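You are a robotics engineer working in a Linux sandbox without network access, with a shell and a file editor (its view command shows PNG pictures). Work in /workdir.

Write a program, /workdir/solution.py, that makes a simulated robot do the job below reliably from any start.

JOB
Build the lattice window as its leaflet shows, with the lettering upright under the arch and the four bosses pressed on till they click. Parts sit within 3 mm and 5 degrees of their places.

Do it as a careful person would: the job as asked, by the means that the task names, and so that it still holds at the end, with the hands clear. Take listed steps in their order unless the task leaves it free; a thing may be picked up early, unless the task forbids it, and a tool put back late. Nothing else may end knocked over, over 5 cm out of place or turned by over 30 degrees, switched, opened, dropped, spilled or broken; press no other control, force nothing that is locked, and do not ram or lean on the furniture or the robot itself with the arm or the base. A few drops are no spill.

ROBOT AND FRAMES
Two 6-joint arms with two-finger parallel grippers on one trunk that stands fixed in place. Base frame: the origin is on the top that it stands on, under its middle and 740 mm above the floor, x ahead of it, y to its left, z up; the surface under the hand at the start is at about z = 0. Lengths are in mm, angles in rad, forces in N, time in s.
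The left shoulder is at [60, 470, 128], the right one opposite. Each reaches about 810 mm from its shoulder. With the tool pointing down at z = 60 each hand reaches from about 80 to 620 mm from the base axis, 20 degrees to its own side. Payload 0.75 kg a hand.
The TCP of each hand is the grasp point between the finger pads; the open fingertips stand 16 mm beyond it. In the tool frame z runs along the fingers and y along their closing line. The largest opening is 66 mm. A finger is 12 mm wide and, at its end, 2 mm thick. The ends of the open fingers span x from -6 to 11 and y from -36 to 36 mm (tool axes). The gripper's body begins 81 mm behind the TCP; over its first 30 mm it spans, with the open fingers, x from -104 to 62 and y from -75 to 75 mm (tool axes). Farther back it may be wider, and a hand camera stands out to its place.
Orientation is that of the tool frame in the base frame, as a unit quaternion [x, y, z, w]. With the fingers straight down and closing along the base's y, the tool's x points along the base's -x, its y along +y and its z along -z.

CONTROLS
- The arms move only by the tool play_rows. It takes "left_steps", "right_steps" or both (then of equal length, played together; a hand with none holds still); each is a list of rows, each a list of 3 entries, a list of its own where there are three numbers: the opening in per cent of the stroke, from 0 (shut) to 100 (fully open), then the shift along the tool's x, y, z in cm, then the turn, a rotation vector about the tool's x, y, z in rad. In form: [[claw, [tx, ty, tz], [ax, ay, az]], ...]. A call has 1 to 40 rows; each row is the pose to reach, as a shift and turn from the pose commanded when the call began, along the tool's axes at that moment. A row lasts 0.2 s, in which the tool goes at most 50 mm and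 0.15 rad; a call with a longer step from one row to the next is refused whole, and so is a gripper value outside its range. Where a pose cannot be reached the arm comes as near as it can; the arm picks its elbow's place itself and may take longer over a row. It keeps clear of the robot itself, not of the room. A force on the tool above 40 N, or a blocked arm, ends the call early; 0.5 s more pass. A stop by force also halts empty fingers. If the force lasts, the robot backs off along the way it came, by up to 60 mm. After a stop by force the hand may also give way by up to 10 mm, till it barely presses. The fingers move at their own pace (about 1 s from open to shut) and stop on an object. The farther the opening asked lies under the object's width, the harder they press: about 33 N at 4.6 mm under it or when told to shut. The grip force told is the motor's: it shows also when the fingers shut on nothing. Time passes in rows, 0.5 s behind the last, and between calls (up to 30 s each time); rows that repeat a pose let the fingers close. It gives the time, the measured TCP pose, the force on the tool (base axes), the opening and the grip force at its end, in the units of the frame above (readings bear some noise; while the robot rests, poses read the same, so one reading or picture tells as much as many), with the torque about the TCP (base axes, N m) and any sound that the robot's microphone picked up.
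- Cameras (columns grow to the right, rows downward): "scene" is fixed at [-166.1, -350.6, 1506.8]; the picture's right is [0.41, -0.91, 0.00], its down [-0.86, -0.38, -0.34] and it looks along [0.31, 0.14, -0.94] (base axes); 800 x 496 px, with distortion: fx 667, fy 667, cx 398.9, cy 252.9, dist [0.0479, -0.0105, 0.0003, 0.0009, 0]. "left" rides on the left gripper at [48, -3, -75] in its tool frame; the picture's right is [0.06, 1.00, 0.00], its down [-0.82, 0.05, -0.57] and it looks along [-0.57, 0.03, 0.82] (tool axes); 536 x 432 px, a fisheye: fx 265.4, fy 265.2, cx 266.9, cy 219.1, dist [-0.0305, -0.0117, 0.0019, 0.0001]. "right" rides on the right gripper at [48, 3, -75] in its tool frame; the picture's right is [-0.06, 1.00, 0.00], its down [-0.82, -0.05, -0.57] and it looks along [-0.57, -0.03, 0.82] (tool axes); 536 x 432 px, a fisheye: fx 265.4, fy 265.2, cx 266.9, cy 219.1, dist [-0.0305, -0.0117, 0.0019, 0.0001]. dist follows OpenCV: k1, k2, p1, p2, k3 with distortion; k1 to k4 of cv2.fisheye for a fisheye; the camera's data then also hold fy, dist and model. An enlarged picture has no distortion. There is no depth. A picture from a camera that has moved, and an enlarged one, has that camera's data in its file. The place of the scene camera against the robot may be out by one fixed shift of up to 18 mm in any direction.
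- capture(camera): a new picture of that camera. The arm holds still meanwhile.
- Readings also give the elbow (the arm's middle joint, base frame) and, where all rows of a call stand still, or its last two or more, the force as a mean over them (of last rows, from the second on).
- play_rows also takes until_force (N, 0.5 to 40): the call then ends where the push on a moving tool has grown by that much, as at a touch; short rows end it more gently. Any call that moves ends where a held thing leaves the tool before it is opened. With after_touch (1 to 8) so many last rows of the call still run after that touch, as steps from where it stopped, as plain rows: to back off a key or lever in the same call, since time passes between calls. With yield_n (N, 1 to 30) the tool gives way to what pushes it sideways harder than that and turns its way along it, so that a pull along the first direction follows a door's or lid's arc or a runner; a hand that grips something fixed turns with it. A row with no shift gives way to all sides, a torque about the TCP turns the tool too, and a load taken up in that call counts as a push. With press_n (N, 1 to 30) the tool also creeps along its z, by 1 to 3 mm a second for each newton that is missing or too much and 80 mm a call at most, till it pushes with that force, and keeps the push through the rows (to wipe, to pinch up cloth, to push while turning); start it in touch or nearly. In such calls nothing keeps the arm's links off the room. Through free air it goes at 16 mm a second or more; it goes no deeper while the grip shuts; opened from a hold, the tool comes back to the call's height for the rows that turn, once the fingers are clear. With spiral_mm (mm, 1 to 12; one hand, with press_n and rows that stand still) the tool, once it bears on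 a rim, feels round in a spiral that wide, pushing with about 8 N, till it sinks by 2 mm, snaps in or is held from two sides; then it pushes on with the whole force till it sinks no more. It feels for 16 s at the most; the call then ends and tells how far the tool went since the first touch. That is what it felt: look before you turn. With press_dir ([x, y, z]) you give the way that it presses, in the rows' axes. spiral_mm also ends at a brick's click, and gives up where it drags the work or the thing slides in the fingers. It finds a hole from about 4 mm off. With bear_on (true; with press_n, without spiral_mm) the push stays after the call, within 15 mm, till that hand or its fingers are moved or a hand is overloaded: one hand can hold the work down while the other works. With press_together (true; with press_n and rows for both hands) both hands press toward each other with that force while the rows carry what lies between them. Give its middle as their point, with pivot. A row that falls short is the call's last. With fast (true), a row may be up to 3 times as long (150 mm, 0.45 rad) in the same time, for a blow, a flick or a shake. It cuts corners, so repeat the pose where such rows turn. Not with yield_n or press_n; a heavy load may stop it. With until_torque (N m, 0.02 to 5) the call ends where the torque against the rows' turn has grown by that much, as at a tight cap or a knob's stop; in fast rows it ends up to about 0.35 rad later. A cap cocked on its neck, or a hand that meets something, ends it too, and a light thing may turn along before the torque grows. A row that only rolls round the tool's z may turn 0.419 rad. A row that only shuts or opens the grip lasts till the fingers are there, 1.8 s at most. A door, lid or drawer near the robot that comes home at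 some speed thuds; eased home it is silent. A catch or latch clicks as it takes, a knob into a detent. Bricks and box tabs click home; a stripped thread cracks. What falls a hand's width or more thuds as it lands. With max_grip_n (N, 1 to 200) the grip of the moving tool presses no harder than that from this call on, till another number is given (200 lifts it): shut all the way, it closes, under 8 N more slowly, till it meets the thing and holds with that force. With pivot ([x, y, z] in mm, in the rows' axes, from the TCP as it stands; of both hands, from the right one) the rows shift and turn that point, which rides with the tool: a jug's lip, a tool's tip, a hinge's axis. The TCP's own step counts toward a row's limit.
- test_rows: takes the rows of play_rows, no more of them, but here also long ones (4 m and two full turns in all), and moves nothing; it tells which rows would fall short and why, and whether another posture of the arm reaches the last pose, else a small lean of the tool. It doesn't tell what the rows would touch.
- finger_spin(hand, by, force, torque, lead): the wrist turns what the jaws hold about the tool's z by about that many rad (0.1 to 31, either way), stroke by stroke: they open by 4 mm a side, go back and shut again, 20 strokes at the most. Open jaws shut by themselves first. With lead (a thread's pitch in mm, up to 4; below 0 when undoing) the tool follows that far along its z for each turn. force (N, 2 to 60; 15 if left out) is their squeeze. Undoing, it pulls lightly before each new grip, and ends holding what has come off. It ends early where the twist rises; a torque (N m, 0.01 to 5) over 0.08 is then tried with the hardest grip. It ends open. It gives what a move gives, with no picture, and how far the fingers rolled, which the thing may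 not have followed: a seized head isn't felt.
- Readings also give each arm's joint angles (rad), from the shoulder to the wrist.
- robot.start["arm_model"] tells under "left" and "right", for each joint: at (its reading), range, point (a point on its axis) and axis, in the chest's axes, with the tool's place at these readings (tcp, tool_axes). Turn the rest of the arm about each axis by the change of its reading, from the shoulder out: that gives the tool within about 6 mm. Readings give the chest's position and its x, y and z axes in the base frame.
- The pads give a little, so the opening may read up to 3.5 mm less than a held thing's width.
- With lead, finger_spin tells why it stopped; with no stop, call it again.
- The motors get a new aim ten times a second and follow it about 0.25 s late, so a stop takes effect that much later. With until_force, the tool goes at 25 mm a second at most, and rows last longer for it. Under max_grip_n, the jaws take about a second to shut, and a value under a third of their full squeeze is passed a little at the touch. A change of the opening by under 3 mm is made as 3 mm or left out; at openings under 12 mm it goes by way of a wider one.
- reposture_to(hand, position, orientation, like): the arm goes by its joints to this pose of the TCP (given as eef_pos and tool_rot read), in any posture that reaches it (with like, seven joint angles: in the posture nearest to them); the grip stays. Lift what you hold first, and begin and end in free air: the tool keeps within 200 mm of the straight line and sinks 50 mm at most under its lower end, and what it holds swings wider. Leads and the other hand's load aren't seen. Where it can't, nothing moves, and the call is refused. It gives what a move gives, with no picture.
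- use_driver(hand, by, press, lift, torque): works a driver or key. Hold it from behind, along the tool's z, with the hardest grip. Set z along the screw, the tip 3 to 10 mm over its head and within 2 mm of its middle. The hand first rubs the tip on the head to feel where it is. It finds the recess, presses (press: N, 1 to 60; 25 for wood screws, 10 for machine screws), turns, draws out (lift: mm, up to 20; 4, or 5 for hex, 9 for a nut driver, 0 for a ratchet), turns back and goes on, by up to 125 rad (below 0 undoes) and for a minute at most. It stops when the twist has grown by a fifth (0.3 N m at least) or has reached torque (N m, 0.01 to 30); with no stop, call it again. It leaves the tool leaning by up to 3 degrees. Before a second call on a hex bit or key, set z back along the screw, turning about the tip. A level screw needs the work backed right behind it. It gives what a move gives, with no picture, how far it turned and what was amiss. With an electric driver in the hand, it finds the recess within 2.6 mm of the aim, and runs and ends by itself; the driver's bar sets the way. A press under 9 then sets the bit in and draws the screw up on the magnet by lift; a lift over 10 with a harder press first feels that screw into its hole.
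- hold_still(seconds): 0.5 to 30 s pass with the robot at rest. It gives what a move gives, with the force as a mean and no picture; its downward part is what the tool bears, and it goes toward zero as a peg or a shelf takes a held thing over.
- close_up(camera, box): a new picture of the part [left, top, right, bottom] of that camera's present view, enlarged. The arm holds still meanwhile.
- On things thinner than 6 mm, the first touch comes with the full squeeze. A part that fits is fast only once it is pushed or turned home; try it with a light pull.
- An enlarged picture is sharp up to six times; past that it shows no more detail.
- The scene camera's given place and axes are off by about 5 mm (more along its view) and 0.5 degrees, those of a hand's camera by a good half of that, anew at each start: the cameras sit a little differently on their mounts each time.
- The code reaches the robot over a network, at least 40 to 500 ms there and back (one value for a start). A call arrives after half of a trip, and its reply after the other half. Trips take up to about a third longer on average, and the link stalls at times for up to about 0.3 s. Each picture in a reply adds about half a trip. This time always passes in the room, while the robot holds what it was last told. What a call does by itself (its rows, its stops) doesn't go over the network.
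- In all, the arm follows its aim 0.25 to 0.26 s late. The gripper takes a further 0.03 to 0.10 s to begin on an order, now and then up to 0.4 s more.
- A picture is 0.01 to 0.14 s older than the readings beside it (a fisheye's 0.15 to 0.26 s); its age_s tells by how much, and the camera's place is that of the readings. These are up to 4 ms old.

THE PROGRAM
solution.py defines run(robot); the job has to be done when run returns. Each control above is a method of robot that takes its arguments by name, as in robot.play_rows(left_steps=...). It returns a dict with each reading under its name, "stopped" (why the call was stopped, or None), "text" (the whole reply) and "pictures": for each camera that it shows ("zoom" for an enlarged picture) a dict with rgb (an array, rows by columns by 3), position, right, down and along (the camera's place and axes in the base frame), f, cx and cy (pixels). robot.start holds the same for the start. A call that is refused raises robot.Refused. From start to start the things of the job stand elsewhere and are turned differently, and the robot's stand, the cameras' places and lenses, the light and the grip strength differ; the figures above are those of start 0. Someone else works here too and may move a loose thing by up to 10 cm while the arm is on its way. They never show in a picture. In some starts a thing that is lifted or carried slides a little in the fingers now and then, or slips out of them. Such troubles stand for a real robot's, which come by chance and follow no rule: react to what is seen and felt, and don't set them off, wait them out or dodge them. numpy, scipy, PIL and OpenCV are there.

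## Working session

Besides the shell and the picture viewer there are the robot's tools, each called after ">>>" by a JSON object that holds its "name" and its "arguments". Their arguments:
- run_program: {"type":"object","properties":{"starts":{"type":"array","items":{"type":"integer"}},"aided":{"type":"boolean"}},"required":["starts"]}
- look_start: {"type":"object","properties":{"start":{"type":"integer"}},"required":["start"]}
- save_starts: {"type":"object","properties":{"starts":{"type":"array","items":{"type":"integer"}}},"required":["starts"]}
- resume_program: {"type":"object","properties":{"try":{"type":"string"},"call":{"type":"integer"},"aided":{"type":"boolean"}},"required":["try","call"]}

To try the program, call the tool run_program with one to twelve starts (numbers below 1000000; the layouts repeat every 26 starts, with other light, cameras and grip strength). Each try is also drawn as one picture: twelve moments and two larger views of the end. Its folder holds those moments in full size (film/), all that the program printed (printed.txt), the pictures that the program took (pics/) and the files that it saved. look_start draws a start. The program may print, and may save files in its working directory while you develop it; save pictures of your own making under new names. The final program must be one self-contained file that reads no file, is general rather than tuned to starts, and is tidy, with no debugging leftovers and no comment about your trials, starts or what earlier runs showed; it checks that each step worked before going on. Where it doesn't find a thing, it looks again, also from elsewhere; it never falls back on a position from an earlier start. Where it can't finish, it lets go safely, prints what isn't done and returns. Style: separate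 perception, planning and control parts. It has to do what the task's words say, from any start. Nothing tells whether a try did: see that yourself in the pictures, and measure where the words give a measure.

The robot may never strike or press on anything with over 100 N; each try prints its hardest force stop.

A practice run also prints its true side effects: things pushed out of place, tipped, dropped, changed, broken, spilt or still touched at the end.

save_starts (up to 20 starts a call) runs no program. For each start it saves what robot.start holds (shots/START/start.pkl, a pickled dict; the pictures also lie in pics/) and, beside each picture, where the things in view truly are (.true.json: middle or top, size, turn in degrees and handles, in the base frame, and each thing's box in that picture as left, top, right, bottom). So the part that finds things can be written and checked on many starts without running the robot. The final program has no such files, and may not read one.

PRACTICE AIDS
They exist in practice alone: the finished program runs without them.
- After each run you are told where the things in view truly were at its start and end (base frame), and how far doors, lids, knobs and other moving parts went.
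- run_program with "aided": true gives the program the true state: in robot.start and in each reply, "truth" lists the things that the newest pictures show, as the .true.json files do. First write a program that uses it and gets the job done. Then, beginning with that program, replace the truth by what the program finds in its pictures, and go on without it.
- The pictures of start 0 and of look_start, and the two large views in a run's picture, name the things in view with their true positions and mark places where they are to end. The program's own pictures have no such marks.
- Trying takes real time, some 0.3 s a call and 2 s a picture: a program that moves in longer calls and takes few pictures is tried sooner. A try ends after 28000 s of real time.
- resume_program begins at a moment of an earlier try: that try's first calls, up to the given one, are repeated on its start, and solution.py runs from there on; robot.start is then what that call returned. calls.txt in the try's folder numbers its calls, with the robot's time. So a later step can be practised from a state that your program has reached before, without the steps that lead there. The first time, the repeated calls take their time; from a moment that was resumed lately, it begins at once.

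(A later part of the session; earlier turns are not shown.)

```bash
cd /workdir && cat src/e_chain.py src/f_plan.py
```

```text
# ======================================================================================
# Planning
# ======================================================================================


class Chain:
    """An arm's kinematics, with the errors of its readings as they are learnt from its camera."""

    JOINTS = [0, 1, 3, 4, 5, 6]
    # How large the errors may be: shift and tilt of the base, zeros of the joints, shift and turn of the camera.
    PRIOR = np.r_[15, 15, 5, 0.01, 0.01, [0.04] * 5, 0.06, [3] * 3, [0.005] * 3]
    UNEXPLAINED = np.diag([0.3] * 3 + [0.0015] * 3) ** 2

    def __init__(self, start, side):
        model = start["arm_model"][side]
        chest = np.round(start["chest position"])
        self.limits = np.array(model["range"])[self.JOINTS]
        self.axes = unit(np.array(model["axis"], float)[self.JOINTS])
        self.points = np.array(model["point"])[self.JOINTS] + chest
        self.hand = pose(chest + model["tcp"], Rotation.from_matrix(np.transpose(model["tool_axes"])).as_matrix())
        self.axes, self.points, self.hand = self.links(-np.array(model["at"])[self.JOINTS])
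        self.shoulder, self.ahead = self.points[1], np.cross(self.axes[1], UP)
        self.bones = [complex(v @ self.ahead, v[2]) for v in np.diff(self.points[[1, 2, 4]], axis=0)]
        self.limits[2, 0] = np.angle(self.bones[1] / self.bones[0])
        self.wrist = apply(inv(self.hand), self.points[4])
        self.mount = inv(read_pose(start, side)) @ Picture(start["pictures"][side]).pose
        self.errors, self.covariance = np.zeros(len(self.PRIOR)), np.diag(self.PRIOR ** 2)
        self.base = np.eye(4)
        self.sightings = []

    def links(self, joints):
        """The joints' axes, a point on each, and the hand's pose."""
        T, axes, points = np.eye(4), [], []
        for axis, point, angle in zip(self.axes, self.points, joints):
            axes.append(T[:3, :3] @ axis)
            points.append(apply(T, point))
            turn = rot(axis * angle)
            T = T @ pose(point - turn @ point, turn)
        return np.array(axes), np.array(points), T @ self.hand

    def forward(self, joints):
        return self.links(joints)[2]

    def inverse(self, T):
        """The joint angles at which the hand reads T; the elbow is straight where the arm is too short."""
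        upper, fore = self.bones
        x, y, z = apply(T, self.wrist) - self.shoulder
        goal = complex(np.hypot(x, y), z)
        cosine = (abs(goal) ** 2 - abs(upper) ** 2 - abs(fore) ** 2) / (2 * abs(upper * fore))
        waist = np.angle(complex(x, y) / complex(*self.ahead[:2])) * self.axes[0, 2]
        elbow = np.arccos(np.clip(cosine, -1, 1)) + np.angle(fore / upper)
        shoulder = np.angle((upper + fore * np.exp(-1j * elbow)) / goal)
        carried = rot(self.axes[0] * waist) @ rot(self.axes[1] * (shoulder + elbow))
        basis = np.array([self.axes[3], self.axes[4], np.cross(self.axes[3], self.axes[4])])
        N = basis @ carried.T @ T[:3, :3] @ self.hand[:3, :3].T @ basis.T
        return np.array([waist, shoulder, elbow, np.arctan2(N[1, 0], -N[2, 0]), np.arccos(np.clip(N[0, 0], -1, 1)),
                         np.arctan2(N[0, 1], N[0, 2]) * np.sign(self.axes[3] @ self.axes[5])])

    def tool(self, joints):
        """Where the tool truly is at these readings."""
        return self.base @ self.forward(joints + self.errors[5:11])

    def camera(self, joints):
        return self.tool(joints) @ motion(self.errors[11:]) @ self.mount

    def joints_for(self, tool, spare=0.0):
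        """The readings at which the tool truly has this pose, or None if a joint has not that much to spare."""
        joints = self.inverse(inv(self.base) @ tool) - self.errors[5:11]
        room = np.minimum(joints - self.limits[:, 0], self.limits[:, 1] - joints)
        return joints if (room > np.array([1, 1, 2.5, 1, 1, 1]) * (spare + 0.05)).all() else None

    def sensitivity(self, joints, T):
        """How each error moves a body that the camera sees at T, in that body's axes."""
        axes, points, hand = self.links(joints + self.errors[5:11])
        T = inv(self.base) @ T
        still = np.zeros((3, 3))
        turns = np.vstack([still, np.eye(3)[:2], axes, still, hand[:3, :3].T])
        pivots = np.vstack([still, still[:2], points, still, [hand[:3, 3]] * 3])
        shifts = np.cross(turns, T[:3, 3] - pivots)
        shifts[:3], shifts[11:14] = np.eye(3), hand[:3, :3].T
        return np.hstack([shifts @ T[:3, :3], turns @ T[:3, :3]]).T

    def doubt(self, joints, T):
        """The covariance of where a body that stands at T will be seen."""
        J = self.sensitivity(joints, T)
        return J @ self.covariance @ J.T + self.UNEXPLAINED

    def learn(self, picture, fit, truth, unknown=(0,) * 6):
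        """Takes in that a body seen as in fit stands at truth, give or take unknown."""
        scatter = np.linalg.inv(fit.information + 1e-6 * np.eye(6)) + self.UNEXPLAINED + np.diag(unknown) ** 2
        self.sightings.append((picture.joints, inv(picture.pose) @ fit.pose, truth, np.linalg.inv(scatter)))
        for leniency in (1e6, 100, 25):
            normal, pull = np.diag(self.PRIOR ** -2), -self.errors / self.PRIOR ** 2
            for joints, seen, place, weight in self.sightings:
                T = self.camera(joints) @ seen
                miss, J = twist_of(inv(T) @ place), self.sensitivity(joints, T)
                weighted = J.T @ weight / (1 + miss @ weight @ miss / leniency)
                normal, pull = normal + weighted @ J, pull + weighted @ miss
            self.covariance = np.linalg.inv(normal)
            self.errors = self.errors + self.covariance @ pull
            self.base = motion(np.r_[self.errors[:5], 0])
        camera = self.camera(picture.joints)
        fit.pose, picture.pose = camera @ inv(picture.pose) @ fit.pose, camera


def sweep(chain, start, goal, step):
    """Tool poses that ease from start to goal, swinging round the arm's base without tipping the hand."""
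    ends = [chain.inverse(T) for T in (start, goal)]
    swing = (ends[1] - ends[0])[[0, 5]] @ (chain.axes[0, 2], -chain.axes[5] @ chain.hand[:3, 2])
    turn = swing + wrap(heading_of(goal) - heading_of(start) - swing)
    tip = rotvec(start[:3, :3].T @ rot(-turn * UP) @ goal[:3, :3])
    a, b = (np.array([np.hypot(x, y), np.arctan2(y, x), z])
            for x, y, z in (start[:3, 3] - chain.shoulder, goal[:3, 3] - chain.shoulder))
    length = max(norm((b - a) * (1, max(a[0], b[0]), 1)), 300 * np.hypot(turn, norm(tip)))
    count = int(np.ceil(length / step)) + (3 if length > 3 * step else 1)
    speeds = np.minimum(np.minimum(np.arange(count) + 2, count - np.arange(count)), 4)
    tools = []
    for share in np.cumsum(speeds) / speeds.sum():
        radius, bearing, z = a + share * (b - a)
        tools.append(pose(chain.shoulder + (radius * np.cos(bearing), radius * np.sin(bearing), z),
                          rot(share * turn * UP) @ start[:3, :3] @ rot(share * tip)))
    return tools


def finger_points(opening):
    return np.array([(x, side * (opening / 2 + y), TIP[2] - rise) for side in (-1, 1) for rise in (0, 12, 24, 38, 56)
                     for x in (-3 - 0.22 * rise, 9 + 0.25 * rise) for y in (0, 2 + 0.24 * rise)])


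BODY_POINTS = np.array([(x, side * y, z) for side in (-1, 1) for z in (-78, -125)
                        for x, y in ((62, 20), (40, 50), (25, 75), (-25, 75), (-60, 40), (-104, 25))]
                       + [(x, y, -240) for x, y in rectangle(35, 35)], float)


def underside_points(shape):
    (x0, y0, _), (x1, y1, _) = shape.low, shape.high
    return np.array([(x, y, 2) for x in np.linspace(x0, x1, 2 + int((x1 - x0) / 12)) for y in (y0, y1)])


class Obstacles:
    """The hulls of bodies, to measure how far points keep off them."""

    def __init__(self, bodies):
        inverse = np.array([inv(T) for shape, T in bodies for _ in shape.hull])
        boxes = np.vstack([shape.hull for shape, _ in bodies])
        self.axes = inverse[:, :3, :3].reshape(-1, 3).T
        self.offset, self.half = inverse[:, :3, 3] - boxes.mean(2), np.ptp(boxes, axis=2) / 2

    def clearance(self, points, dimensions=3):
        """The least distance, below zero inside a hull; in two dimensions, as seen from above."""
        beyond = (abs((points @ self.axes).reshape(len(points), -1, 3) + self.offset) - self.half)[..., :dimensions]
        deepest = beyond.max(2).min()
        return deepest if deepest < 0 else norm(np.maximum(beyond, 0)).min()


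def plan_route(chain, start, goal, height, points, obstacles):
    """Waypoints for the tool, at this height or above, on which the points that ride with it keep clear."""
    up, over = (shifted(T, max(0.0, height - T[2, 3]) * UP) for T in (start, goal))
    routes = [[up, over]]
    for radius, share in itertools.product((330, 400, 270), (0.5, 0.0, 1.0)):
        between = up[:3, 3] + share * (over[:3, 3] - up[:3, 3])
        spot = chain.shoulder * (1, 1, 0) + radius * unit((between - chain.shoulder) * (1, 1, 0)) + between * UP
        routes.append([up, pose(spot, up[:3, :3]), pose(spot, over[:3, :3]), over])
    enough = min(25, *(obstacles.clearance(apply(T, points)) - 2 for T in (up, over)))
    best, widest = None, -np.inf
    for route in routes:
        tools = [T for a, b in zip(route, route[1:]) for T in sweep(chain, a, b, 30)]
        if any(chain.joints_for(T) is None for T in tools):
            continue
        room = min(obstacles.clearance(apply(T, points)) for T in tools)
        if room > widest:
            best, widest = route + [goal], room
        if room >= enough:
            break
    return best


@dataclass
class Grip:
    """A way to hold a part: the tool's pose in the part's axes, and the width between the pads."""
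    tool: np.ndarray
    width: float
    cost: float


@dataclass
class Move:
    """One arm takes a part to a goal: to a seat in the frame or, with no seat, to a spot on the table."""
    cost: float
    side: str = None
    part: Part = None
    grip: Grip = None
    goal: np.ndarray = None
    seat: int = None


ANY_HEADING = np.arange(16) * np.pi / 8

# The ways to stand the shut fingertips on a boss. A leaning hand would push sideways and jam it on its pin.
PRESSES = [Grip(hand_pose(HEIGHT * UP, heading, lean), 0, 80 * lean ** 2)
           for heading in ANY_HEADING for lean in (0, 0.1, 0.2)]


def grips_of(part):
    """Each hold is a place along the part, the middle and the width across it there, and its cost."""
    bar = HEIGHT if part.quarters == 1 else 12
    holds = {"long bar": [(0, 0, bar, 0), (38, 0, bar, 1.5)],
             "flowered bar": [(19, 0, bar, 0), (55, 0, bar, 3)],
             "jamb": [(0, 0, 26, 0), (25, 0, 26, 1), (50, 0, 26, 4)],
             "sill": [(0, 0, 26, 0), (25, 0, 26, 1), (50, 0, 26, 4)],
             "lintel": [(0, 12, 50, 0), (63, 0, 26, 5)],
             "boss": [(0, 0, 22, 0)]}[part.kind]
    headings, above = (ANY_HEADING, 3.2) if part.kind == "boss" else ((0, np.pi), 4.5)
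    return [Grip(hand_pose((x, y, above + 4 * lean), heading, lean), width, cost + 15 * lean ** 2)
            for along, y, width, cost in holds for x in sorted({-along, along})
            for heading in headings for lean in (0, 0.15, 0.28, 0.4)]


def turns_of(kind):
    """The turns about its upright axis after which a part looks the same."""
    count = {"boss": 16, "sill": 1, "lintel": 1}.get(kind, 2)
    return [flat(0, 0, 0, 2 * np.pi * k / count) for k in range(count)]


class Planner:
    """Chooses which arm takes which part where, and by which grip."""

    HANDOVER_COST = 5.0
    # How far the hand can roll to the side with its fingertips on the table.
    ROLL = 0.9

    def __init__(self, bench, chains):
        self.bench, self.chains = bench, chains
        self.failures = []

    def avoid(self, side, tool):
        """Notes that work at this pose went wrong, so that other grips come first."""
        self.failures.append((side, inv(tool)))

    def strain(self, side, tool):
        """How awkward it is for an arm to work at this pose."""
        chain = self.chains[side]
        radius = norm((tool[:3, 3] - chain.shoulder)[:2])
        low = chain.joints_for(tool, 0.1) if radius < 750 else None
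        if low is None or chain.joints_for(shifted(tool, 75 * UP), 0.03) is None or apply(tool, BODY_POINTS)[:, 2].min() < 6:
            return np.inf
        bend = low[2] - chain.limits[2, 0]
        failures = sum(hand == side and norm(twist_of(T @ tool) * (1, 1, 1, 80, 80, 80)) < 15
                       for hand, T in self.failures)
        stretch = 12 * max(0, 0.9 - bend) ** 2 + 40 * max(0, 0.6 - low[4]) ** 2
        return stretch + (max(0, 240 - radius) / 40) ** 3 + 0.03 * low[5] ** 2 + 0.3 * low[3] ** 4 + 3 * failures

    def costs(self, side, grips, T, obstacles):
        """For each grip, how awkward and how cramped it is with the part at T."""
        costs = np.array([self.strain(side, T @ grip.tool) for grip in grips])
        for k in np.flatnonzero(np.isfinite(costs)):
            tool = T @ grips[k].tool
            fingers = obstacles.clearance(apply(tool, finger_points(grips[k].width + 8)))
            body = obstacles.clearance(apply(tool, BODY_POINTS))
            costs[k] += max(0, 3 - fingers) ** 2 + 0.02 * max(0, 10 - fingers) + (max(0, 25 - body) / 10) ** 2
        return costs

    def carry(self, side, part, start, goals, grips=None):
        """The cheapest move of one arm with the part from start to one of the goals."""
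        grips, obstacles = grips or grips_of(part), Obstacles(self.bench.bodies(but=part))
        taking = self.costs(side, grips, start, obstacles) + [grip.cost for grip in grips]
        usable = [k for k in np.argsort(taking)[:24] if np.isfinite(taking[k])]
        moves = [Move(np.inf)]
        for goal in goals:
            putting = self.costs(side, [grips[k] for k in usable], goal, obstacles)
            moves += [Move(taking[k] + cost, side, part, grips[k], goal) for k, cost in zip(usable, putting)]
        return min(moves, key=cost_of)

    def to_seat(self, part, start, seat, sides=SIDES):
        goals = [self.bench.frame @ SEATS[part.kind][seat] @ turn for turn in turns_of(part.kind)]
        return replace(min((self.carry(side, part, start, goals) for side in sides), key=cost_of), seat=seat)

    def free_spots(self, part, middle):
        """Poses on the table round middle where the part has room and leaves room for the window, the best first."""
        window = [(SHAPES[kind], self.bench.frame @ SEATS[kind][0]) for kind in ("sill", "lintel")]
        obstacles = Obstacles(self.bench.bodies(but=part) + (window if part.kind == "boss" else []))
        points, spots = underside_points(part.shape), []
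        yaws = [0] if part.kind == "boss" else np.pi / 2 + np.array([0, -0.3, 0.3, -0.7, 0.7, np.pi / 2])
        for x, y, yaw in itertools.product(range(-80, 261, 10), range(-120, 121, 20), yaws):
            for half in range(2 if len(turns_of(part.kind)) == 1 else 1):
                T = flat(middle[0] + x, middle[1] + y, 0, yaw + half * np.pi)
                room = min(obstacles.clearance(apply(T, points), 2), self.bench.outline.depth(apply(T, points)).min())
                if room > 7:
                    spots.append(((max(0, 25 - room) / 10) ** 2, abs(y) / 40 + max(x / 500, -1 - x / 20), T))
        spots.sort(key=lambda spot: spot[0] + spot[1])
        return [(cost, T) for cost, _, T in spots]

    def handover(self, part, seat):
        """The move that lays the part where the other arm can take it on to its seat."""
        best = Move(np.inf)
        for k, (cost, spot) in enumerate(self.free_spots(part, np.mean(self.bench.shoulders, 0) + (90, 0, 0))[:120]):
            if k >= 12 and best.cost < self.HANDOVER_COST + k / 5:
                break
            for giver, taker in (SIDES, SIDES[::-1]):
                first = self.carry(giver, part, part.pose, [spot @ turn for turn in turns_of(part.kind)])
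                if first.cost < best.cost:
                    total = self.HANDOVER_COST + cost + first.cost + self.to_seat(part, spot, seat, [taker]).cost
                    best = min(best, replace(first, cost=total), key=cost_of)
        return best

    def aside(self, part, sides=SIDES, grips=None, roll=0.0):
        """The move that lays the part on a free spot or, with a roll, sets it on its edge there."""
        edge, best = flat(0, part.shape.high[1]), Move(np.inf)
        stances = [turn @ edge @ pose(axes=rot((-roll, 0, 0))) @ inv(edge) for turn in turns_of(part.kind)]
        for side in sides:
            spots = self.free_spots(part, self.chains[side].shoulder * (1, 0.6, 0) + (200, 0, 0))
            for k, (cost, spot) in enumerate(spots[::1 + len(spots) // 150]):
                if best.cost < k / 15:
                    break
                move = self.carry(side, part, part.pose, [spot @ stance for stance in stances], grips)
                best = min(best, replace(move, cost=move.cost + cost), key=cost_of)
        return best

    def press(self, boss, side):
        """The way to press a boss home; with the arm on this side, unless the other does it much better."""
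        moves = [self.carry(hand, boss, boss.pose, [boss.pose], PRESSES) for hand in SIDES]
        return min(moves, key=lambda move: move.cost + (move.side != side))

    def buried_by(self, move):
        """The loose parts that the fingers would no longer get at once this part overhangs the frame."""
        before, after = Obstacles(self.bench.work()), Obstacles([(move.part.shape, move.goal)])
        outlines = [(part, apply(part.pose, underside_points(part.shape))) for part in self.bench.loose]
        return [part for part, points in outlines if part is not move.part
                and after.clearance(points, 2) < min(10, before.clearance(points, 2) - 3)]

    def next_move(self, kind):
        """Shares the parts of this kind out among the empty seats, and gives the easiest of those moves.

        Parts that lie on top of others or have tipped over are put right first.
        """
        for part in sorted(self.bench.loose, key=lambda part: -part.pose[2, 3]):
            if part.perched or part.quarters:
                moves = (self.aside(part, roll=roll) for roll in ((self.ROLL, 0) if part.quarters else (0,)))
                return next((move for move in moves if np.isfinite(move.cost)), None)
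        parts, seats = self.bench.stock(kind), self.bench.empty[kind]
        moves = [[self.to_seat(part, part.pose, seat) for seat in seats] for part in parts]
        table = np.minimum([[move.cost for move in row] for row in moves], 2 * self.HANDOVER_COST)
        for i, j in sorted(zip(*linear_sum_assignment(table)), key=table.__getitem__):
            move = moves[i][j]
            if move.cost > self.HANDOVER_COST:
                move = min(move, self.handover(parts[i], seats[j]), key=cost_of)
            if np.isfinite(move.cost):
                first = (self.aside(part) for part in self.buried_by(move) if move.seat is not None)
                return next((aside for aside in first if np.isfinite(aside.cost)), move)
        return None


def cost_of(move):
    return move.cost
```

```bash
cd /workdir && cat src/g_arm.py dev/harness.py
```

```text
# ======================================================================================
# Control
# ======================================================================================

OPEN = 66.0


class Mishap(Exception):
    """A step did not go as planned."""


@dataclass
class Load:
    """A part between the fingers: its pose in the tool's axes, and the opening at which they hold it."""
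    part: Part
    pose: np.ndarray
    width: float

    @property
    def points(self):
        return apply(self.pose, underside_points(self.part.shape))

    def tool_for(self, goal, above):
        """The tool's pose at which the part hangs so far above goal."""
        return shifted(goal, above * UP) @ inv(self.pose)


class Arm:
    """Moves a tool to true poses, making up for the sag and the friction of the joints."""

    # By how much the command has to lead each joint while its angle falls, and while it rises.
    LEAD = np.array([[-4, -28, -9, -4, -4, -5], [4, 5, 8, 4, 4, 5]]) / 1000
    # How far each joint has to run for its friction to be the same each time.
    RUN_UP = np.array([9, 18, 18, 14, 16, 18]) / 1000

    def __init__(self, robot, side):
        self.robot, self.side, self.chain = robot, side, Chain(robot.start, side)
        self.lead, self.opening, self.load, self.heard = self.LEAD.copy(), OPEN, None, ""
        self.read(robot.start)
        self.restart()

    def read(self, reply):
        self.joints = self.chain.inverse(read_pose(reply, self.side))
        self.width = reply[self.side + "_gripper_width"]

    def restart(self):
        """Takes the measured pose for the commanded one, as the robot does after a stop."""
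        self.aim, self.sense, self.command = self.joints, np.zeros(6), self.chain.forward(self.joints)

    @property
    def tool(self):
        return self.chain.tool(self.joints)

    @property
    def target(self):
        return self.chain.tool(self.aim)

    def height_over(self, goal):
        """How far the held part is above goal."""
        return (self.tool @ self.load.pose - goal)[2, 3]

    def bearing(self):
        """How far something holds the tool above its target."""
        return max(0.0, (self.tool - self.target)[2, 3])

    def clicked(self):
        return "snap" in self.heard or "click" in self.heard

    def look(self, box=None):
        if box is None:
            picture = Picture(self.robot.capture(camera=self.side)["pictures"][self.side])
        else:
            picture = Picture(self.robot.close_up(camera=self.side, box=box)["pictures"]["zoom"])
        picture.joints, picture.pose = self.joints, self.chain.camera(self.joints)
        picture.mask_fingers(self.tool, self.width)
        return picture

    def rows(self, commands):
        twists = [twist_of(inv(self.command) @ T) for T in commands]
        claw = float(np.clip(100 * self.opening / OPEN, 0, 100))
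        return {self.side + "_steps": [[claw, (t[:3] / 10).tolist(), t[3:].tolist()] for t in twists]}

    def send(self, commands):
        try:
            reply = self.robot.play_rows(**self.rows(commands))
        except self.robot.Refused as refusal:
            raise Mishap(f"a move of the {self.side} arm was refused: {refusal}") from None
        self.read(reply)
        self.command = commands[-1]
        self.heard += str(reply.get("heard", ""))
        if reply["stopped"]:
            self.restart()
        if self.load and self.width < 0.4 * self.load.width:
            load, self.load = self.load, None
            load.part.pose = self.tool @ load.pose
            note('SLIP', load.part.pose[:3, 3])  #D
            raise Mishap(f"the {load.part.kind} slipped out of the fingers")
        if reply["stopped"]:
            raise Mishap(f"the {self.side} arm was stopped: {reply['stopped']}")

    def play(self, commands):
        """Sends rows in calls that turn by less than half a turn. Close to the robot's body it tests them first."""
        while commands:
            turns = [norm(twist_of(inv(self.command) @ T)[3:]) for T in commands[:40]]
            count = next((k for k, turn in enumerate(turns) if turn > 2.9), len(turns))
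            call, commands = commands[:count], commands[count:]
            places = np.array([T[:2, 3] for T in call])
            if min(norm(places).min(), norm(places - self.chain.shoulder[:2]).min()) < 200:
                if "fall short" in self.robot.test_rows(**self.rows(call))["text"]:
                    raise Mishap(f"the {self.side} arm would meet the robot's body")
            self.send(call)

    def joints_for(self, tool):
        joints = self.chain.joints_for(tool, -0.04)
        if joints is None:
            raise Mishap(f"the {self.side} arm does not reach")
        return joints

    def present_lead(self):
        return self.lead.mean(0) + self.sense * (self.lead[1] - self.lead[0]) / 2

    def follow(self, tools, free=True):
        """Plays one row for each pose. In free air, what the joints miss at the end improves their lead."""
        path = [self.joints_for(tool) for tool in tools]
        commands, travel = [self.command], np.zeros(6)
        for joints in path:
            self.sense = np.clip(self.sense + (joints - self.aim) / 0.002, -1, 1)
            travel += abs(joints - self.aim)
            self.aim = joints
            last = commands[-1]
            step = twist_of(inv(last) @ self.chain.forward(joints + self.present_lead()))
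            count = 1 + int(max(norm(step[:3]) / 48, norm(step[3:]) / 0.145))
            commands += [last @ motion(step * (k + 1) / count) for k in range(count)]
        try:
            self.play(commands[1:])
        except Mishap:
            self.aim = self.joints
            raise
        if free and abs(self.aim - self.joints).max() > 0.07:
            self.aim, self.command = self.joints, self.chain.forward(self.joints + self.present_lead())
            raise Mishap(f"the {self.side} arm fell short")
        for k in np.flatnonzero(free & (abs(self.sense) > 0.8) & (travel > 0.008)):
            self.improve_lead(k, 0.65 * (self.aim - self.joints)[k])

    def improve_lead(self, joint, miss):
        way = int(self.sense[joint] > 0)
        self.lead[way, joint] += miss
        usual = self.LEAD[1, joint] - self.LEAD[0, joint]
        band = np.clip(self.lead[1, joint] - self.lead[0, joint], 0.3 * usual, 1.6 * usual)
        self.lead[1 - way, joint] = self.lead[way, joint] + (-band if way else band)

    def move(self, *goals, step=35.0, free=True):
        stations = [self.target, *goals]
        self.follow([T for a, b in zip(stations, stations[1:]) for T in sweep(self.chain, a, b, step)], free)

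    def rise(self, by, step=10.0):
        self.move(shifted(self.target, by * UP), step=step)

    def lower(self, by, step):
        """Goes straight down, where the hand or its load may meet something."""
        self.move(shifted(self.target, -by * UP), step=step, free=False)

    def lower_to(self, z, step):
        """Gives how far the tool stayed above this height."""
        self.lower(self.tool[2, 3] - z, step)
        for _ in range(2):
            if self.tool[2, 3] - z > 1.5:
                self.lower(min(self.tool[2, 3] - z, 3), step)
        return self.tool[2, 3] - z

    def approach(self, goal, points, tolerance):
        """Comes down on goal, each time the same way, till the points that ride with the tool stand over their places."""
        above, there, below = (self.joints_for(shifted(goal, z * UP)) for z in (12, 0, -8))
        way = np.where(below > there, 1, -1)
        way[1] = 1
        run_up = -way * np.maximum(abs(above - there), self.RUN_UP)
        tools = [self.chain.tool(there + share * run_up) for share in (1, 1, 0.65, 0.35, 0.12, 0, 0)]
        for attempt in range(8):
            self.follow(sweep(self.chain, self.target, tools[0], 20) + tools[1:])
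            miss = apply(self.tool, points) - apply(goal, points)
            note('   appr', miss[:, :2].mean(0), norm(miss[:, :2]).max(), miss[:, 2].min(), miss[:, 2].max(), (self.joints - self.aim) * 1e3)  #D
            if norm(miss[:, :2]).max() < tolerance * (1 + attempt / 5) and abs(miss[:, 2].mean()) < 2:
                break

    def set_opening(self, opening):
        self.opening = opening
        self.send([self.command] * 2)

    def release(self):
        """Stops bearing down, opens the fingers a little and draws them up."""
        self.load = None
        self.lower(-self.bearing(), 10)
        self.set_opening(max(self.opening, self.width + 10))
        self.rise(25, 6)

    def stroke_over(self, way):
        """Stands the held bar on its edge, and tips it this way with fingers too close to let it fall back."""
        for _ in range(6):
            if self.bearing() < 3:
                self.lower(1.5, 2)
                note('  touch', (self.tool - self.target)[:3, 3], self.tool[2, 3], LAST[0][self.side + '_contact_force'], LAST[0][self.side + '_torque'])  #D
        self.load = None
        self.set_opening(self.width + 2.7)
        self.look(NEAR_VIEW)  #D
        self.move(shifted(self.target, 15 * way + (self.bearing() + 4) * UP), step=3, free=False)
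        self.look(NEAR_VIEW)  #D
        self.rise(25, 6)
        self.look(NEAR_VIEW)  #D




# ---- development harness ----
import pickle, os, time, io, glob, traceback
np.set_printoptions(precision=1, suppress=True, linewidth=200)
CALLS, LAST, LOG, FITS = [0], [None], [], []
OUT = open('notes.txt', 'w') if 'runs' in os.getcwd() else io.StringIO()
def tw(T): return twist_of(T) * [1, 1, 1, 1e3, 1e3, 1e3]
def note(*a):
    print(CALLS[0], *[f'{x:.2f}' if isinstance(x, (float, np.floating)) else ' '.join(str(x).split()) if isinstance(x, np.ndarray) else x for x in a], file=OUT, flush=True)
class Spy:
    def __init__(s, r): s.r = r; s.start = r.start; s.Refused = r.Refused
    def __getattr__(s, n):
        def call(**k):
            CALLS[0] += 1
            rep = getattr(s.r, n)(**k)
            if n in ('capture', 'close_up'):
                os.makedirs('own', exist_ok=True)
                cv2.imwrite('own/%d.png' % CALLS[0], rep['pictures'][k['camera'] if n == 'capture' else 'zoom']['rgb'][:, :, ::-1], [cv2.IMWRITE_PNG_COMPRESSION, 1])
            else:
                LAST[0] = rep
                odd = [l for l in rep['text'].split('\n') if l and not l.startswith(('time', 'left_', 'right_', 'chest', 'left joints allow', 'right joints allow', 'stops so far'))]
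                if odd and n != 'test_rows': note('   TEXT', ' | '.join(odd)[:600])
            return rep
        return call
_send = Arm.send
def send(s, c, **k):
    try: return _send(s, c, **k)
    finally: LOG.append(dict(call=CALLS[0], side=s.side, cmd=s.chain.inverse(s.command), q=s.joints, aim=s.aim, sense=s.sense.copy(), n=len(c), width=s.width, tool=s.tool, force=LAST[0][s.side + '_contact_force'], t=LAST[0]['time']))
Arm.send = send
_init = Picture.__init__
def init(s, d):
    _init(s, d); s.call = CALLS[0]; s.meta = {k: v for k, v in d.items() if k != 'rgb'}; s.masked = None
Picture.__init__ = init
_mask = Picture.mask_fingers
def mask(s, tool, w): _mask(s, tool, w); s.masked = (inv(s.pose) @ tool, w)
Picture.mask_fingers = mask
def names(bodies):
    N = {id(v): k for k, v in SHAPES.items()}; N[id(FRAME)] = 'frame'
    return [(N[id(sh)], T) for sh, T in bodies if id(sh) in N]
_fit = fit_pose
def fit_pose(pictures, shape, guess, spread, others=(), reaches=(10, 5, 4)):
    f = _fit(pictures, shape, guess, spread, others, reaches)
    FITS.append(dict(pics=[(p.call, p.meta, p.pose, p.masked) for p in pictures], shape=names(shape.bodies(np.eye(4))), guess=guess, spread=spread, others=names(others), reaches=reaches, pose=f.pose, score=f.score))
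    return f
KINDS = {'long lattice bar': 'long bar', 'flowered lattice bar': 'flowered bar', 'window jamb': 'jamb', 'window sill': 'sill', 'arched lintel': 'lintel', 'corner boss': 'boss'}
def true_pose(t):
    T = flat(*t['centre'][:2], 0, np.radians(t['yaw']))
    return T @ pose((0, -12, 0)) if 'lintel' in t['name'] else T
def aid(b):
    for t in b.robot.start['truth']:
        if t['name'] == 'window frame': b.bench.frame = true_pose(t)
        elif t['name'] in KINDS: b.bench.loose.append(Part(KINDS[t['name']], true_pose(t)))
def _shared():
    d = {'c' + k: v for k, v in globals().items() if isinstance(v, type) and v.__module__ == Spy.__module__}
    d.update({'s' + k: v for k, v in SHAPES.items()}); d['frame'] = FRAME
    return d
def checkpoint(b):
    ids = {id(v): k for k, v in _shared().items()}; ids[id(b.robot)] = 'robot'
    class P(pickle.Pickler):
        def persistent_id(s, o): return ids.get(id(o))
    os.makedirs('/workdir/dev/ck', exist_ok=True)
    with open('/workdir/dev/ck/%s.pkl' % key_of(LAST[0]), 'wb') as f: P(f).dump((b, CALLS[0]))
    note('CHECKPOINT t', LAST[0]['time'], 'cpu', time.process_time())
def key_of(rep): return '_'.join('%.0f' % v for s in SIDES for v in rep[s + '_eef_pos'])
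_checkpoint = checkpoint
def checkpoint(b):
    b.robot.hold_still(seconds=0.5); _checkpoint(b)
_run = run
def run(robot):
    spy = Spy(robot); LAST[0] = robot.start
    try:
        if robot.start['time'] > 0:
            d = _shared(); d['robot'] = spy
            class U(pickle.Unpickler):
                def persistent_load(s, k): return d[k]
            num = lambda k: np.array(k.split('_'), float)
            near = [f for f in glob.glob('/workdir/dev/ck/*.pkl') if abs(num(os.path.basename(f)[:-4]) - num(key_of(robot.start))).max() < 1.5]
            b, CALLS[0] = U(open(max(near, key=os.path.getmtime), 'rb')).load()
            resumed(b)
        else:
            _run(spy)
    except Exception:
        note(traceback.format_exc()); print('CRASH', traceback.format_exc()[-100:])
    finally:
        pickle.dump((LOG, FITS), open('log.pkl', 'wb'))
def resumed(b):
    try: b.build()
    finally: b.stand_back()
```

```bash
cd /workdir && cat src/h_job.py
```

```text
class Crew:
    """Both arms, of which one works while the other waits over its own side of the table."""

    def __init__(self, robot):
        self.arms = {side: Arm(robot, side) for side in SIDES}
        self.bench = Bench([arm.chain.shoulder for arm in self.arms.values()])
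        self.working = None

    def use(self, side):
        if self.working not in (None, self.arms[side]):
            self.park(self.working)
        self.working = self.arms[side]
        return self.working

    def park(self, arm):
        self.travel(arm, hand_pose(arm.chain.shoulder + (260, 0, 80)))

    def travel(self, arm, goal):
        points, height, step = np.vstack([BODY_POINTS, finger_points(OPEN)]), 95, 38
        if arm.load:
            points, height, step = np.vstack([points, arm.load.points]), 85, 28
        route = plan_route(arm.chain, arm.target, goal, height, points, Obstacles(self.bench.tall()))
        if route is None:
            raise Mishap(f"the {arm.side} arm finds no way")
        if arm.load:
            arm.move(route.pop(0), step=15)
        arm.move(*route, step=step)

    def can_view(self, arm, tool):
        points = apply(tool, np.vstack([BODY_POINTS, finger_points(OPEN)]))
        return arm.chain.joints_for(tool, 0.12) is not None and Obstacles(self.bench.tall()).clearance(points) > 35


# ======================================================================================
# The job
# ======================================================================================

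NEAR_VIEW = [110, 0, 426, 316]


class Scout:
    """Takes the cameras to where they can see the frame and the parts."""

    # Views of the frame from which an arm learns its errors: turn and lean of the hand, height of its tips.
    FRAME_VIEWS = ((0, 0, 170), (0.8, 0.1, 130), (1.7, 0, 100), (2.6, 0, 130), (1.2, 0.4, 90), (0, 0.45, 80),
                   (0, -0.15, 100), (-0.9, 0, 150), (-1.7, 0.3, 90), (-2.6, 0, 100))
    # Views of the table: bearing from the shoulder towards the robot's middle, distance, turn of the hand.
    TOURS = (((1.3, 430, 0), (0.75, 450, 0), (0.1, 450, 0), (-0.6, 300, 0), (0.3, 240, 0), (1.25, 240, 0)),
             ((1.4, 240, 1.4), (0.6, 240, 1.4), (-0.3, 240, 1.4), (-1.2, 260, 0), (-0.5, 470, 0), (0.4, 470, 0.8),
              (1.0, 470, -0.8), (1.6, 330, 0)))

    def __init__(self, robot, crew):
        self.robot, self.crew, self.bench = robot, crew, crew.bench

    def tour(self, side, views):
        """Yields a picture from high above the table for each of the views that the arm can take up."""
        arm = self.crew.use(side)
        arm.opening, inward = OPEN, -np.sign(arm.chain.shoulder[1])
        for bearing, distance, turn in views:
            for nearer in range(0, 200, 40):
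                spot = arm.chain.shoulder * (1, 1, 0) + rot(inward * bearing * UP) @ (max(distance - nearer, 240), 0, 200)
                view = hand_pose(spot, inward * (bearing + turn))
                if self.crew.can_view(arm, view):
                    self.crew.travel(arm, view)
                    yield arm.look()
                    break

    def find_frame(self):
        frame = find_frame(Picture(self.robot.capture(camera="scene")["pictures"]["scene"]))
        pictures = (picture for side in SIDES for picture in self.tour(side, ((1.0, 380, 0), (0.6, 280, 0))))
        while frame is None:
            picture = next(pictures, None)
            if picture is None:
                raise Mishap("the window frame is nowhere to be seen")
            frame = find_frame(picture, 2.0)
        self.bench.frame = frame

    def sight_frame(self, arm, picture, others=(), slack=0.5):
        """Where a hand's picture shows the frame. The arm learns from that."""
        doubt = arm.chain.doubt(picture.joints, self.bench.frame) + np.diag([slack] * 3 + [slack / 200] * 3) ** 2
        reaches = (40, 20, 10, 5, 4) if np.trace(doubt) > 10 else (10, 5, 4)
        fit = fit_pose([picture], self.bench.assembly, self.bench.frame, np.linalg.cholesky(doubt), others, reaches)
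        note('  frame', fit.score, fit.count, tw(inv(self.bench.frame) @ fit.pose))  #D
        if fit.score < 0.45 or fit.count < 30:
            return self.bench.frame
        arm.chain.learn(picture, fit, self.bench.frame)
        return fit.pose

    def calibrate(self, arm):
        """Looks at the frame from many sides, and gives the pictures."""
        towards = (self.bench.frame[:3, 3] - arm.chain.shoulder) * (1, 1, 0)
        bearing, pictures = np.arctan2(towards[1], towards[0]), []
        for turn, lean, height in self.FRAME_VIEWS:
            for back in range(0, 200, 20):
                view = hand_pose(self.bench.frame[:3, 3] - back * unit(towards) + height * UP, bearing + turn, lean)
                if self.crew.can_view(arm, view):
                    self.crew.travel(arm, view)
                    pictures.append(arm.look())
                    self.sight_frame(arm, pictures[-1], slack=2)
                    break
        if len(arm.chain.sightings) < 4:
            raise Mishap(f"the {arm.side} camera does not make out the frame")
        for picture in pictures:
            picture.pose = arm.chain.camera(picture.joints)
        return pictures

    def explore(self):
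        for arm in self.crew.arms.values():
            self.crew.park(arm)
        self.find_frame()
        pictures = []
        for side in SIDES[::-1]:
            pictures += self.calibrate(self.crew.use(side))[::3]
            pictures += self.tour(side, self.TOURS[0])
        self.bench.shoulders = [apply(arm.chain.base, arm.chain.shoulder) for arm in self.crew.arms.values()]
        self.bench.take_stock(pictures)
        if self.bench.lacking() or self.bench.leaflet is None:
            self.search(self.TOURS[1], pictures)

    def search(self, views, pictures=()):
        self.bench.take_stock(list(pictures) + [picture for side in SIDES for picture in self.tour(side, views)])

    def look_for(self, part):
        """Forgets where a part was believed to lie, and finds the parts round that place anew."""
        self.bench.loose.remove(part)
        arm = min(self.crew.arms.values(), key=lambda arm: norm(part.pose[:3, 3] - arm.chain.shoulder))
        x, y, _ = part.pose[:3, 3] - arm.chain.shoulder
        bearing = -np.sign(arm.chain.shoulder[1]) * np.arctan2(y, x)
        views = [(bearing, min(np.hypot(x, y), 490), turn) for turn in (-1.3, 0, 1.3)]
        pictures = list(self.tour(arm.side, views))
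        if pictures:
            self.bench.take_stock(pictures, part)


class Builder:
    """Takes the parts to their seats one by one, checks each step, and tries again where one failed."""

    PATIENCE = 8

    def __init__(self, robot):
        self.robot = robot  #D
        self.crew = Crew(robot)
        self.bench, self.scout = self.crew.bench, Scout(robot, self.crew)
        self.planner = Planner(self.bench, {side: arm.chain for side, arm in self.crew.arms.items()})
        self.faults = []

    def relocate(self, arm, part, slack):
        """Finds a part on the table anew, close to where it is believed to lie."""
        picture = arm.look()
        fit = fit_along([picture], part.shape, part.pose, part.spread(slack), self.bench.work(),
                        (30, 15, 5, 4) if slack > 2 else (10, 5, 4), (0, -2 * slack, 2 * slack))
        note('  part', fit.score, fit.count, tw(inv(part.pose) @ fit.pose))  #D
        if fit.score < Part.LEAST_SCORE:
            raise Mishap(f"the {part.kind} is not where it was")
        if part.kind != "boss" and not part.perched:
            arm.chain.learn(picture, fit, level(fit.pose), (100, 100, 0.3, 0.02, 0.002, 1))
        part.pose = settle(fit.pose) if part.perched else level(fit.pose)
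        if part.kind == "sill":
            note('  lettering', lettering_sense(picture, fit.pose))  #D
            part.pose = part.pose @ flat(0, 0, 0, 0 if lettering_sense(picture, fit.pose) > 0 else np.pi)

    def sight_load(self, arm, picture, others=()):
        """Finds the held part anew. It may have slid along the pads or turned between them."""
        load, fits = arm.load, []
        to_tip = inv(load.pose) @ pose(TIP - 5 * UP)
        for slack, reaches, shifts in ((1, (20, 10, 5, 4), (0,)), (3, (45, 20, 10, 5, 4), (0, -8, 8))):
            pivot = 0.01 if load.part.kind == "boss" else 0.03 * slack
            spread = np.array([twist_of(to_tip @ motion(step) @ inv(to_tip)) for step in
                               np.diag([1.5 * slack, 0.6, slack, 0.01, pivot, 0.008])]).T
            fits.append(fit_along([picture], load.part.shape, arm.tool @ load.pose, spread, others, reaches, shifts))
        fit = fits[1] if fits[1].score > fits[0].score + 0.03 else fits[0]
        note('  held', fits[0].score, fits[1].score, fit.count, tw(inv(arm.tool @ load.pose) @ fit.pose))  #D
        if fit.score < 0.35:
            raise Mishap(f"the {load.part.kind} does not show between the fingers")
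        load.pose = inv(arm.tool) @ fit.pose

    def inspect(self, arm, part, grip):
        """Looks at a part from above its grip. Tells whether it still lies as was planned for."""
        planned, arm.opening = part.pose, OPEN
        self.crew.travel(arm, shifted(planned @ grip.tool, 70 * UP))
        self.relocate(arm, part, 6)
        return norm(twist_of(inv(planned) @ part.pose) * (1, 1, 1, 100, 100, 100)) < 12

    def pick(self, arm, part, grip):
        obstacles = Obstacles(self.bench.bodies(but=part))
        arm.opening = max((grip.width + play for play in (14, 11, 8, 6)), key=lambda opening:
                          min(2.5, obstacles.clearance(apply(part.pose @ grip.tool, finger_points(opening)))))
        tolerance = (arm.opening - grip.width) / 8
        for _ in range(3):
            arm.approach(shifted(part.pose @ grip.tool, 20 * UP), finger_points(grip.width), tolerance)
            self.relocate(arm, part, 1.5)
            if norm((part.pose @ grip.tool - arm.tool)[:2, 3]) < tolerance + 0.5:
                break
        short = arm.lower_to((part.pose @ grip.tool)[2, 3], 6)
        note('  at grip', tw(inv(part.pose @ grip.tool) @ arm.tool))  #D
        if short > 4:
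            raise Mishap(f"the fingers do not get down beside the {part.kind}")
        arm.set_opening(0)
        note('  width', arm.width, tw(inv(part.pose @ grip.tool) @ arm.tool))  #D
        if not -4.5 < arm.width - grip.width < 3:
            raise Mishap(f"the fingers missed the {part.kind}")
        arm.load = Load(part, inv(grip.tool), arm.width)
        arm.rise(22, 6)
        self.sight_load(arm, arm.look(NEAR_VIEW))

    def lay_down(self, arm, goal):
        load = arm.load
        self.crew.travel(arm, load.tool_for(goal, 30))
        with suppress(Mishap):
            self.sight_load(arm, arm.look(NEAR_VIEW))
        arm.approach(load.tool_for(goal, 20), load.points, 3)
        if arm.lower_to(load.tool_for(goal, 0)[2, 3], 4) > 6:
            raise Mishap(f"something lies under the {load.part.kind}")
        load.part.pose = level(arm.tool @ load.pose)
        if angle_between(goal[:3, 2], UP) > 0.5:
            arm.stroke_over(unit(goal[:3, 2] * (1, 1, 0)))
        else:
            arm.release()

    def lower_into(self, arm, seat):
        """Aligns the held part over its seat by eye, and feels whether it goes in. Gives the seat as it was seen."""
        load, kind = arm.load, arm.load.part.kind
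        goal, entry = self.bench.frame @ seat, ENTRY[kind]
        self.crew.travel(arm, load.tool_for(goal, entry + 30))
        self.sight_load(arm, arm.look(), self.bench.work())
        for x, y in ((0, 0), (0, 0), (0.5, 0.3), (-0.5, -0.3), (-0.5, 0.4), (0.5, -0.4), (0, 0)):
            arm.approach(load.tool_for(goal, entry + 4), load.points, 1.5)
            goal = self.scout.sight_frame(arm, arm.look(), [(load.part.shape, arm.tool @ load.pose)]) @ seat
            self.sight_load(arm, arm.look(NEAR_VIEW), self.bench.work())
            arm.approach(load.tool_for(goal @ flat(x, y), entry + 3), load.points, 0.45)
            note('  hover', tw(inv(goal) @ arm.tool @ load.pose))  #D
            arm.lower(arm.height_over(goal) - entry + 5.5, 3)
            note('  peck', tw(inv(goal) @ arm.tool @ load.pose))  #D
            if arm.height_over(goal) < entry - 2.5:
                arm.lower(entry - 2.5, 4)
                note('  down', tw(inv(goal) @ arm.tool @ load.pose))  #D
                if arm.height_over(goal) < (5 if kind == "boss" else 2):
                    return goal
            arm.look()  #D
            arm.move(load.tool_for(goal, entry + 10), step=5)
        raise Mishap(f"the {kind} does not go in")

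    def sight_seated(self, arm, part, seat):
        """Finds a part in its seat or with an end on the rim. Gives its pose in the seat's axes."""
        picture = arm.look()
        frame = self.scout.sight_frame(arm, picture, [(part.shape, self.bench.frame @ seat)])
        rim = 0 if part.kind == "boss" else ENTRY[part.kind] / 2
        guesses = [pose(abs(z) * UP, rot((0, z / part.shape.high[0], 0))) for z in sorted({-rim, 0, rim})]
        fit = max((fit_pose([picture], part.shape, frame @ seat @ guess, [1, 1, 3, 0.005, 0.02, 0.01],
                            self.bench.assembly.bodies(frame), (15, 8, 4, 4)) for guess in guesses), key=score_of)
        note(' SEATED', fit.score, fit.count, tw(inv(frame @ seat) @ fit.pose))  #D
        if fit.score < 0.4:
            raise Mishap(f"the {part.kind} does not show in its seat")
        part.pose = fit.pose
        return inv(frame @ seat) @ fit.pose

    def press(self, arm, boss, seat):
        """Presses a boss down with the shut fingertips, harder and harder. Tells whether it clicked."""
        for _ in range(3):
            boss.pose = self.bench.frame @ seat
            move = self.planner.press(boss, arm.side)
            if arm.clicked() or move.grip is None:
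                break
            arm = self.crew.use(move.side)
            arm.opening, arm.heard = OPEN, ""
            self.planner.avoid(arm.side, boss.pose @ move.grip.tool)
            self.crew.travel(arm, shifted(boss.pose @ move.grip.tool, 35 * UP))
            touch = self.scout.sight_frame(arm, arm.look(), [(boss.shape, boss.pose)]) @ seat @ move.grip.tool
            arm.set_opening(0)
            arm.approach(shifted(touch, 6 * UP), TIP[None], 0.7)
            with suppress(Mishap):
                while not arm.clicked() and (touch - arm.target)[2, 3] < 40 and (touch - arm.tool)[2, 3] < 5:
                    arm.lower(2.5, 2.5)
                    note('  press', apply(arm.tool, TIP) - apply(touch, TIP), LAST[0][arm.side + '_contact_force'])  #D
            arm.move(shifted(touch, 15 * UP), step=6)
        return arm.clicked()

    def insert(self, arm, move):
        """Puts the held part in its seat. If it stays on the rim it counts as loose, and is taken off again."""
        part, seat, arm.heard = move.part, inv(self.bench.frame) @ move.goal, ""
        part.pose = self.lower_into(arm, seat)
        arm.release()
        arm.opening = OPEN
        arm.rise(35, 15)
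        miss = self.sight_seated(arm, part, seat)
        if apply(miss, underside_points(part.shape))[:, 2].max() > 9:
            note('UNSEATED')  #D
            return
        if part.kind == "boss" and not self.press(arm, part, seat):
            self.faults.append("a boss has not clicked")
        self.bench.assembly.members.append((part.shape, seat @ level(miss)))
        self.bench.loose.remove(part)
        self.bench.empty[part.kind].remove(move.seat)

    def perform(self, move):
        arm = self.crew.use(move.side)
        if not self.inspect(arm, move.part, move.grip):
            return
        self.pick(arm, move.part, move.grip)
        if move.seat is None:
            self.lay_down(arm, move.goal)
        else:
            self.insert(arm, move)
        if move.part.quarters:
            self.scout.look_for(move.part)

    def free_hand(self, arm):
        """Lays down what the hand still holds, and draws it back."""
        for _ in range(4):
            if arm.load:
                part = arm.load.part
                move = self.planner.aside(part, [arm.side], [Grip(inv(arm.load.pose), arm.width, 0)])
                goal = part.pose if move.goal is None else move.goal
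                self.planner.avoid(arm.side, arm.load.tool_for(goal, 0))
                with suppress(Mishap):
                    self.lay_down(arm, goal)
        if arm.load or arm.tool[2, 3] < 80:
            arm.release()

    def recover(self, move):
        """After a mishap: frees the hand, and finds out where the part is now."""
        arm = self.crew.arms[move.side]
        self.planner.avoid(move.side, (move.goal if arm.load else move.part.pose) @ move.grip.tool)
        arm.look()  #D
        self.free_hand(arm)
        if move.part in self.bench.loose:
            with suppress(Mishap):
                self.scout.look_for(move.part)

    def fill_next_seat(self, kind):
        count, failures = len(self.bench.empty[kind]), 0
        for _ in range(4 * self.PATIENCE):
            checkpoint(self)  #D
            if kind in self.bench.lacking():
                self.scout.search(sum(Scout.TOURS, ()))
            move = self.planner.next_move(kind) if self.bench.stock(kind) else None
            if move is None:
                raise Mishap(f"no {kind} lies within reach")
            note('MOVE', move.part.kind, move.side, move.cost, 'seat', move.seat, 'from', move.part.pose[:2, 3], 'to', move.goal[:2, 3], 'grip', apply(move.grip.tool, TIP)[0], np.arccos(-move.grip.tool[2, 2]))  #D
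            try:
                self.perform(move)
            except Mishap as mishap:
                note('MISHAP', mishap)  #D
                print(f"Trying again, since {mishap}.")
                failures += 1
                self.recover(move)
            if len(self.bench.empty[kind]) < count:
                return
            if failures == self.PATIENCE:
                break
        raise Mishap(f"too many tries with a {kind} failed")

    def build(self):
        for kind, seats in self.bench.empty.items():
            while seats:
                self.fill_next_seat(kind)

    def stand_back(self):
        for arm in self.crew.arms.values():
            with suppress(Mishap):
                self.free_hand(arm)
                self.crew.park(arm)


def run(robot):
    builder = Builder(robot)
    try:
        builder.scout.explore()
        builder.build()
    except Mishap as mishap:
        left = ", ".join(f"{len(seats)} x {kind}" for kind, seats in builder.bench.empty.items() if seats)
        builder.faults.append(f"{mishap}; not in place: {left}")
    finally:
        builder.stand_back()
    print(f"The window is not finished: {'; '.join(builder.faults)}." if builder.faults else "The window is built.")
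```

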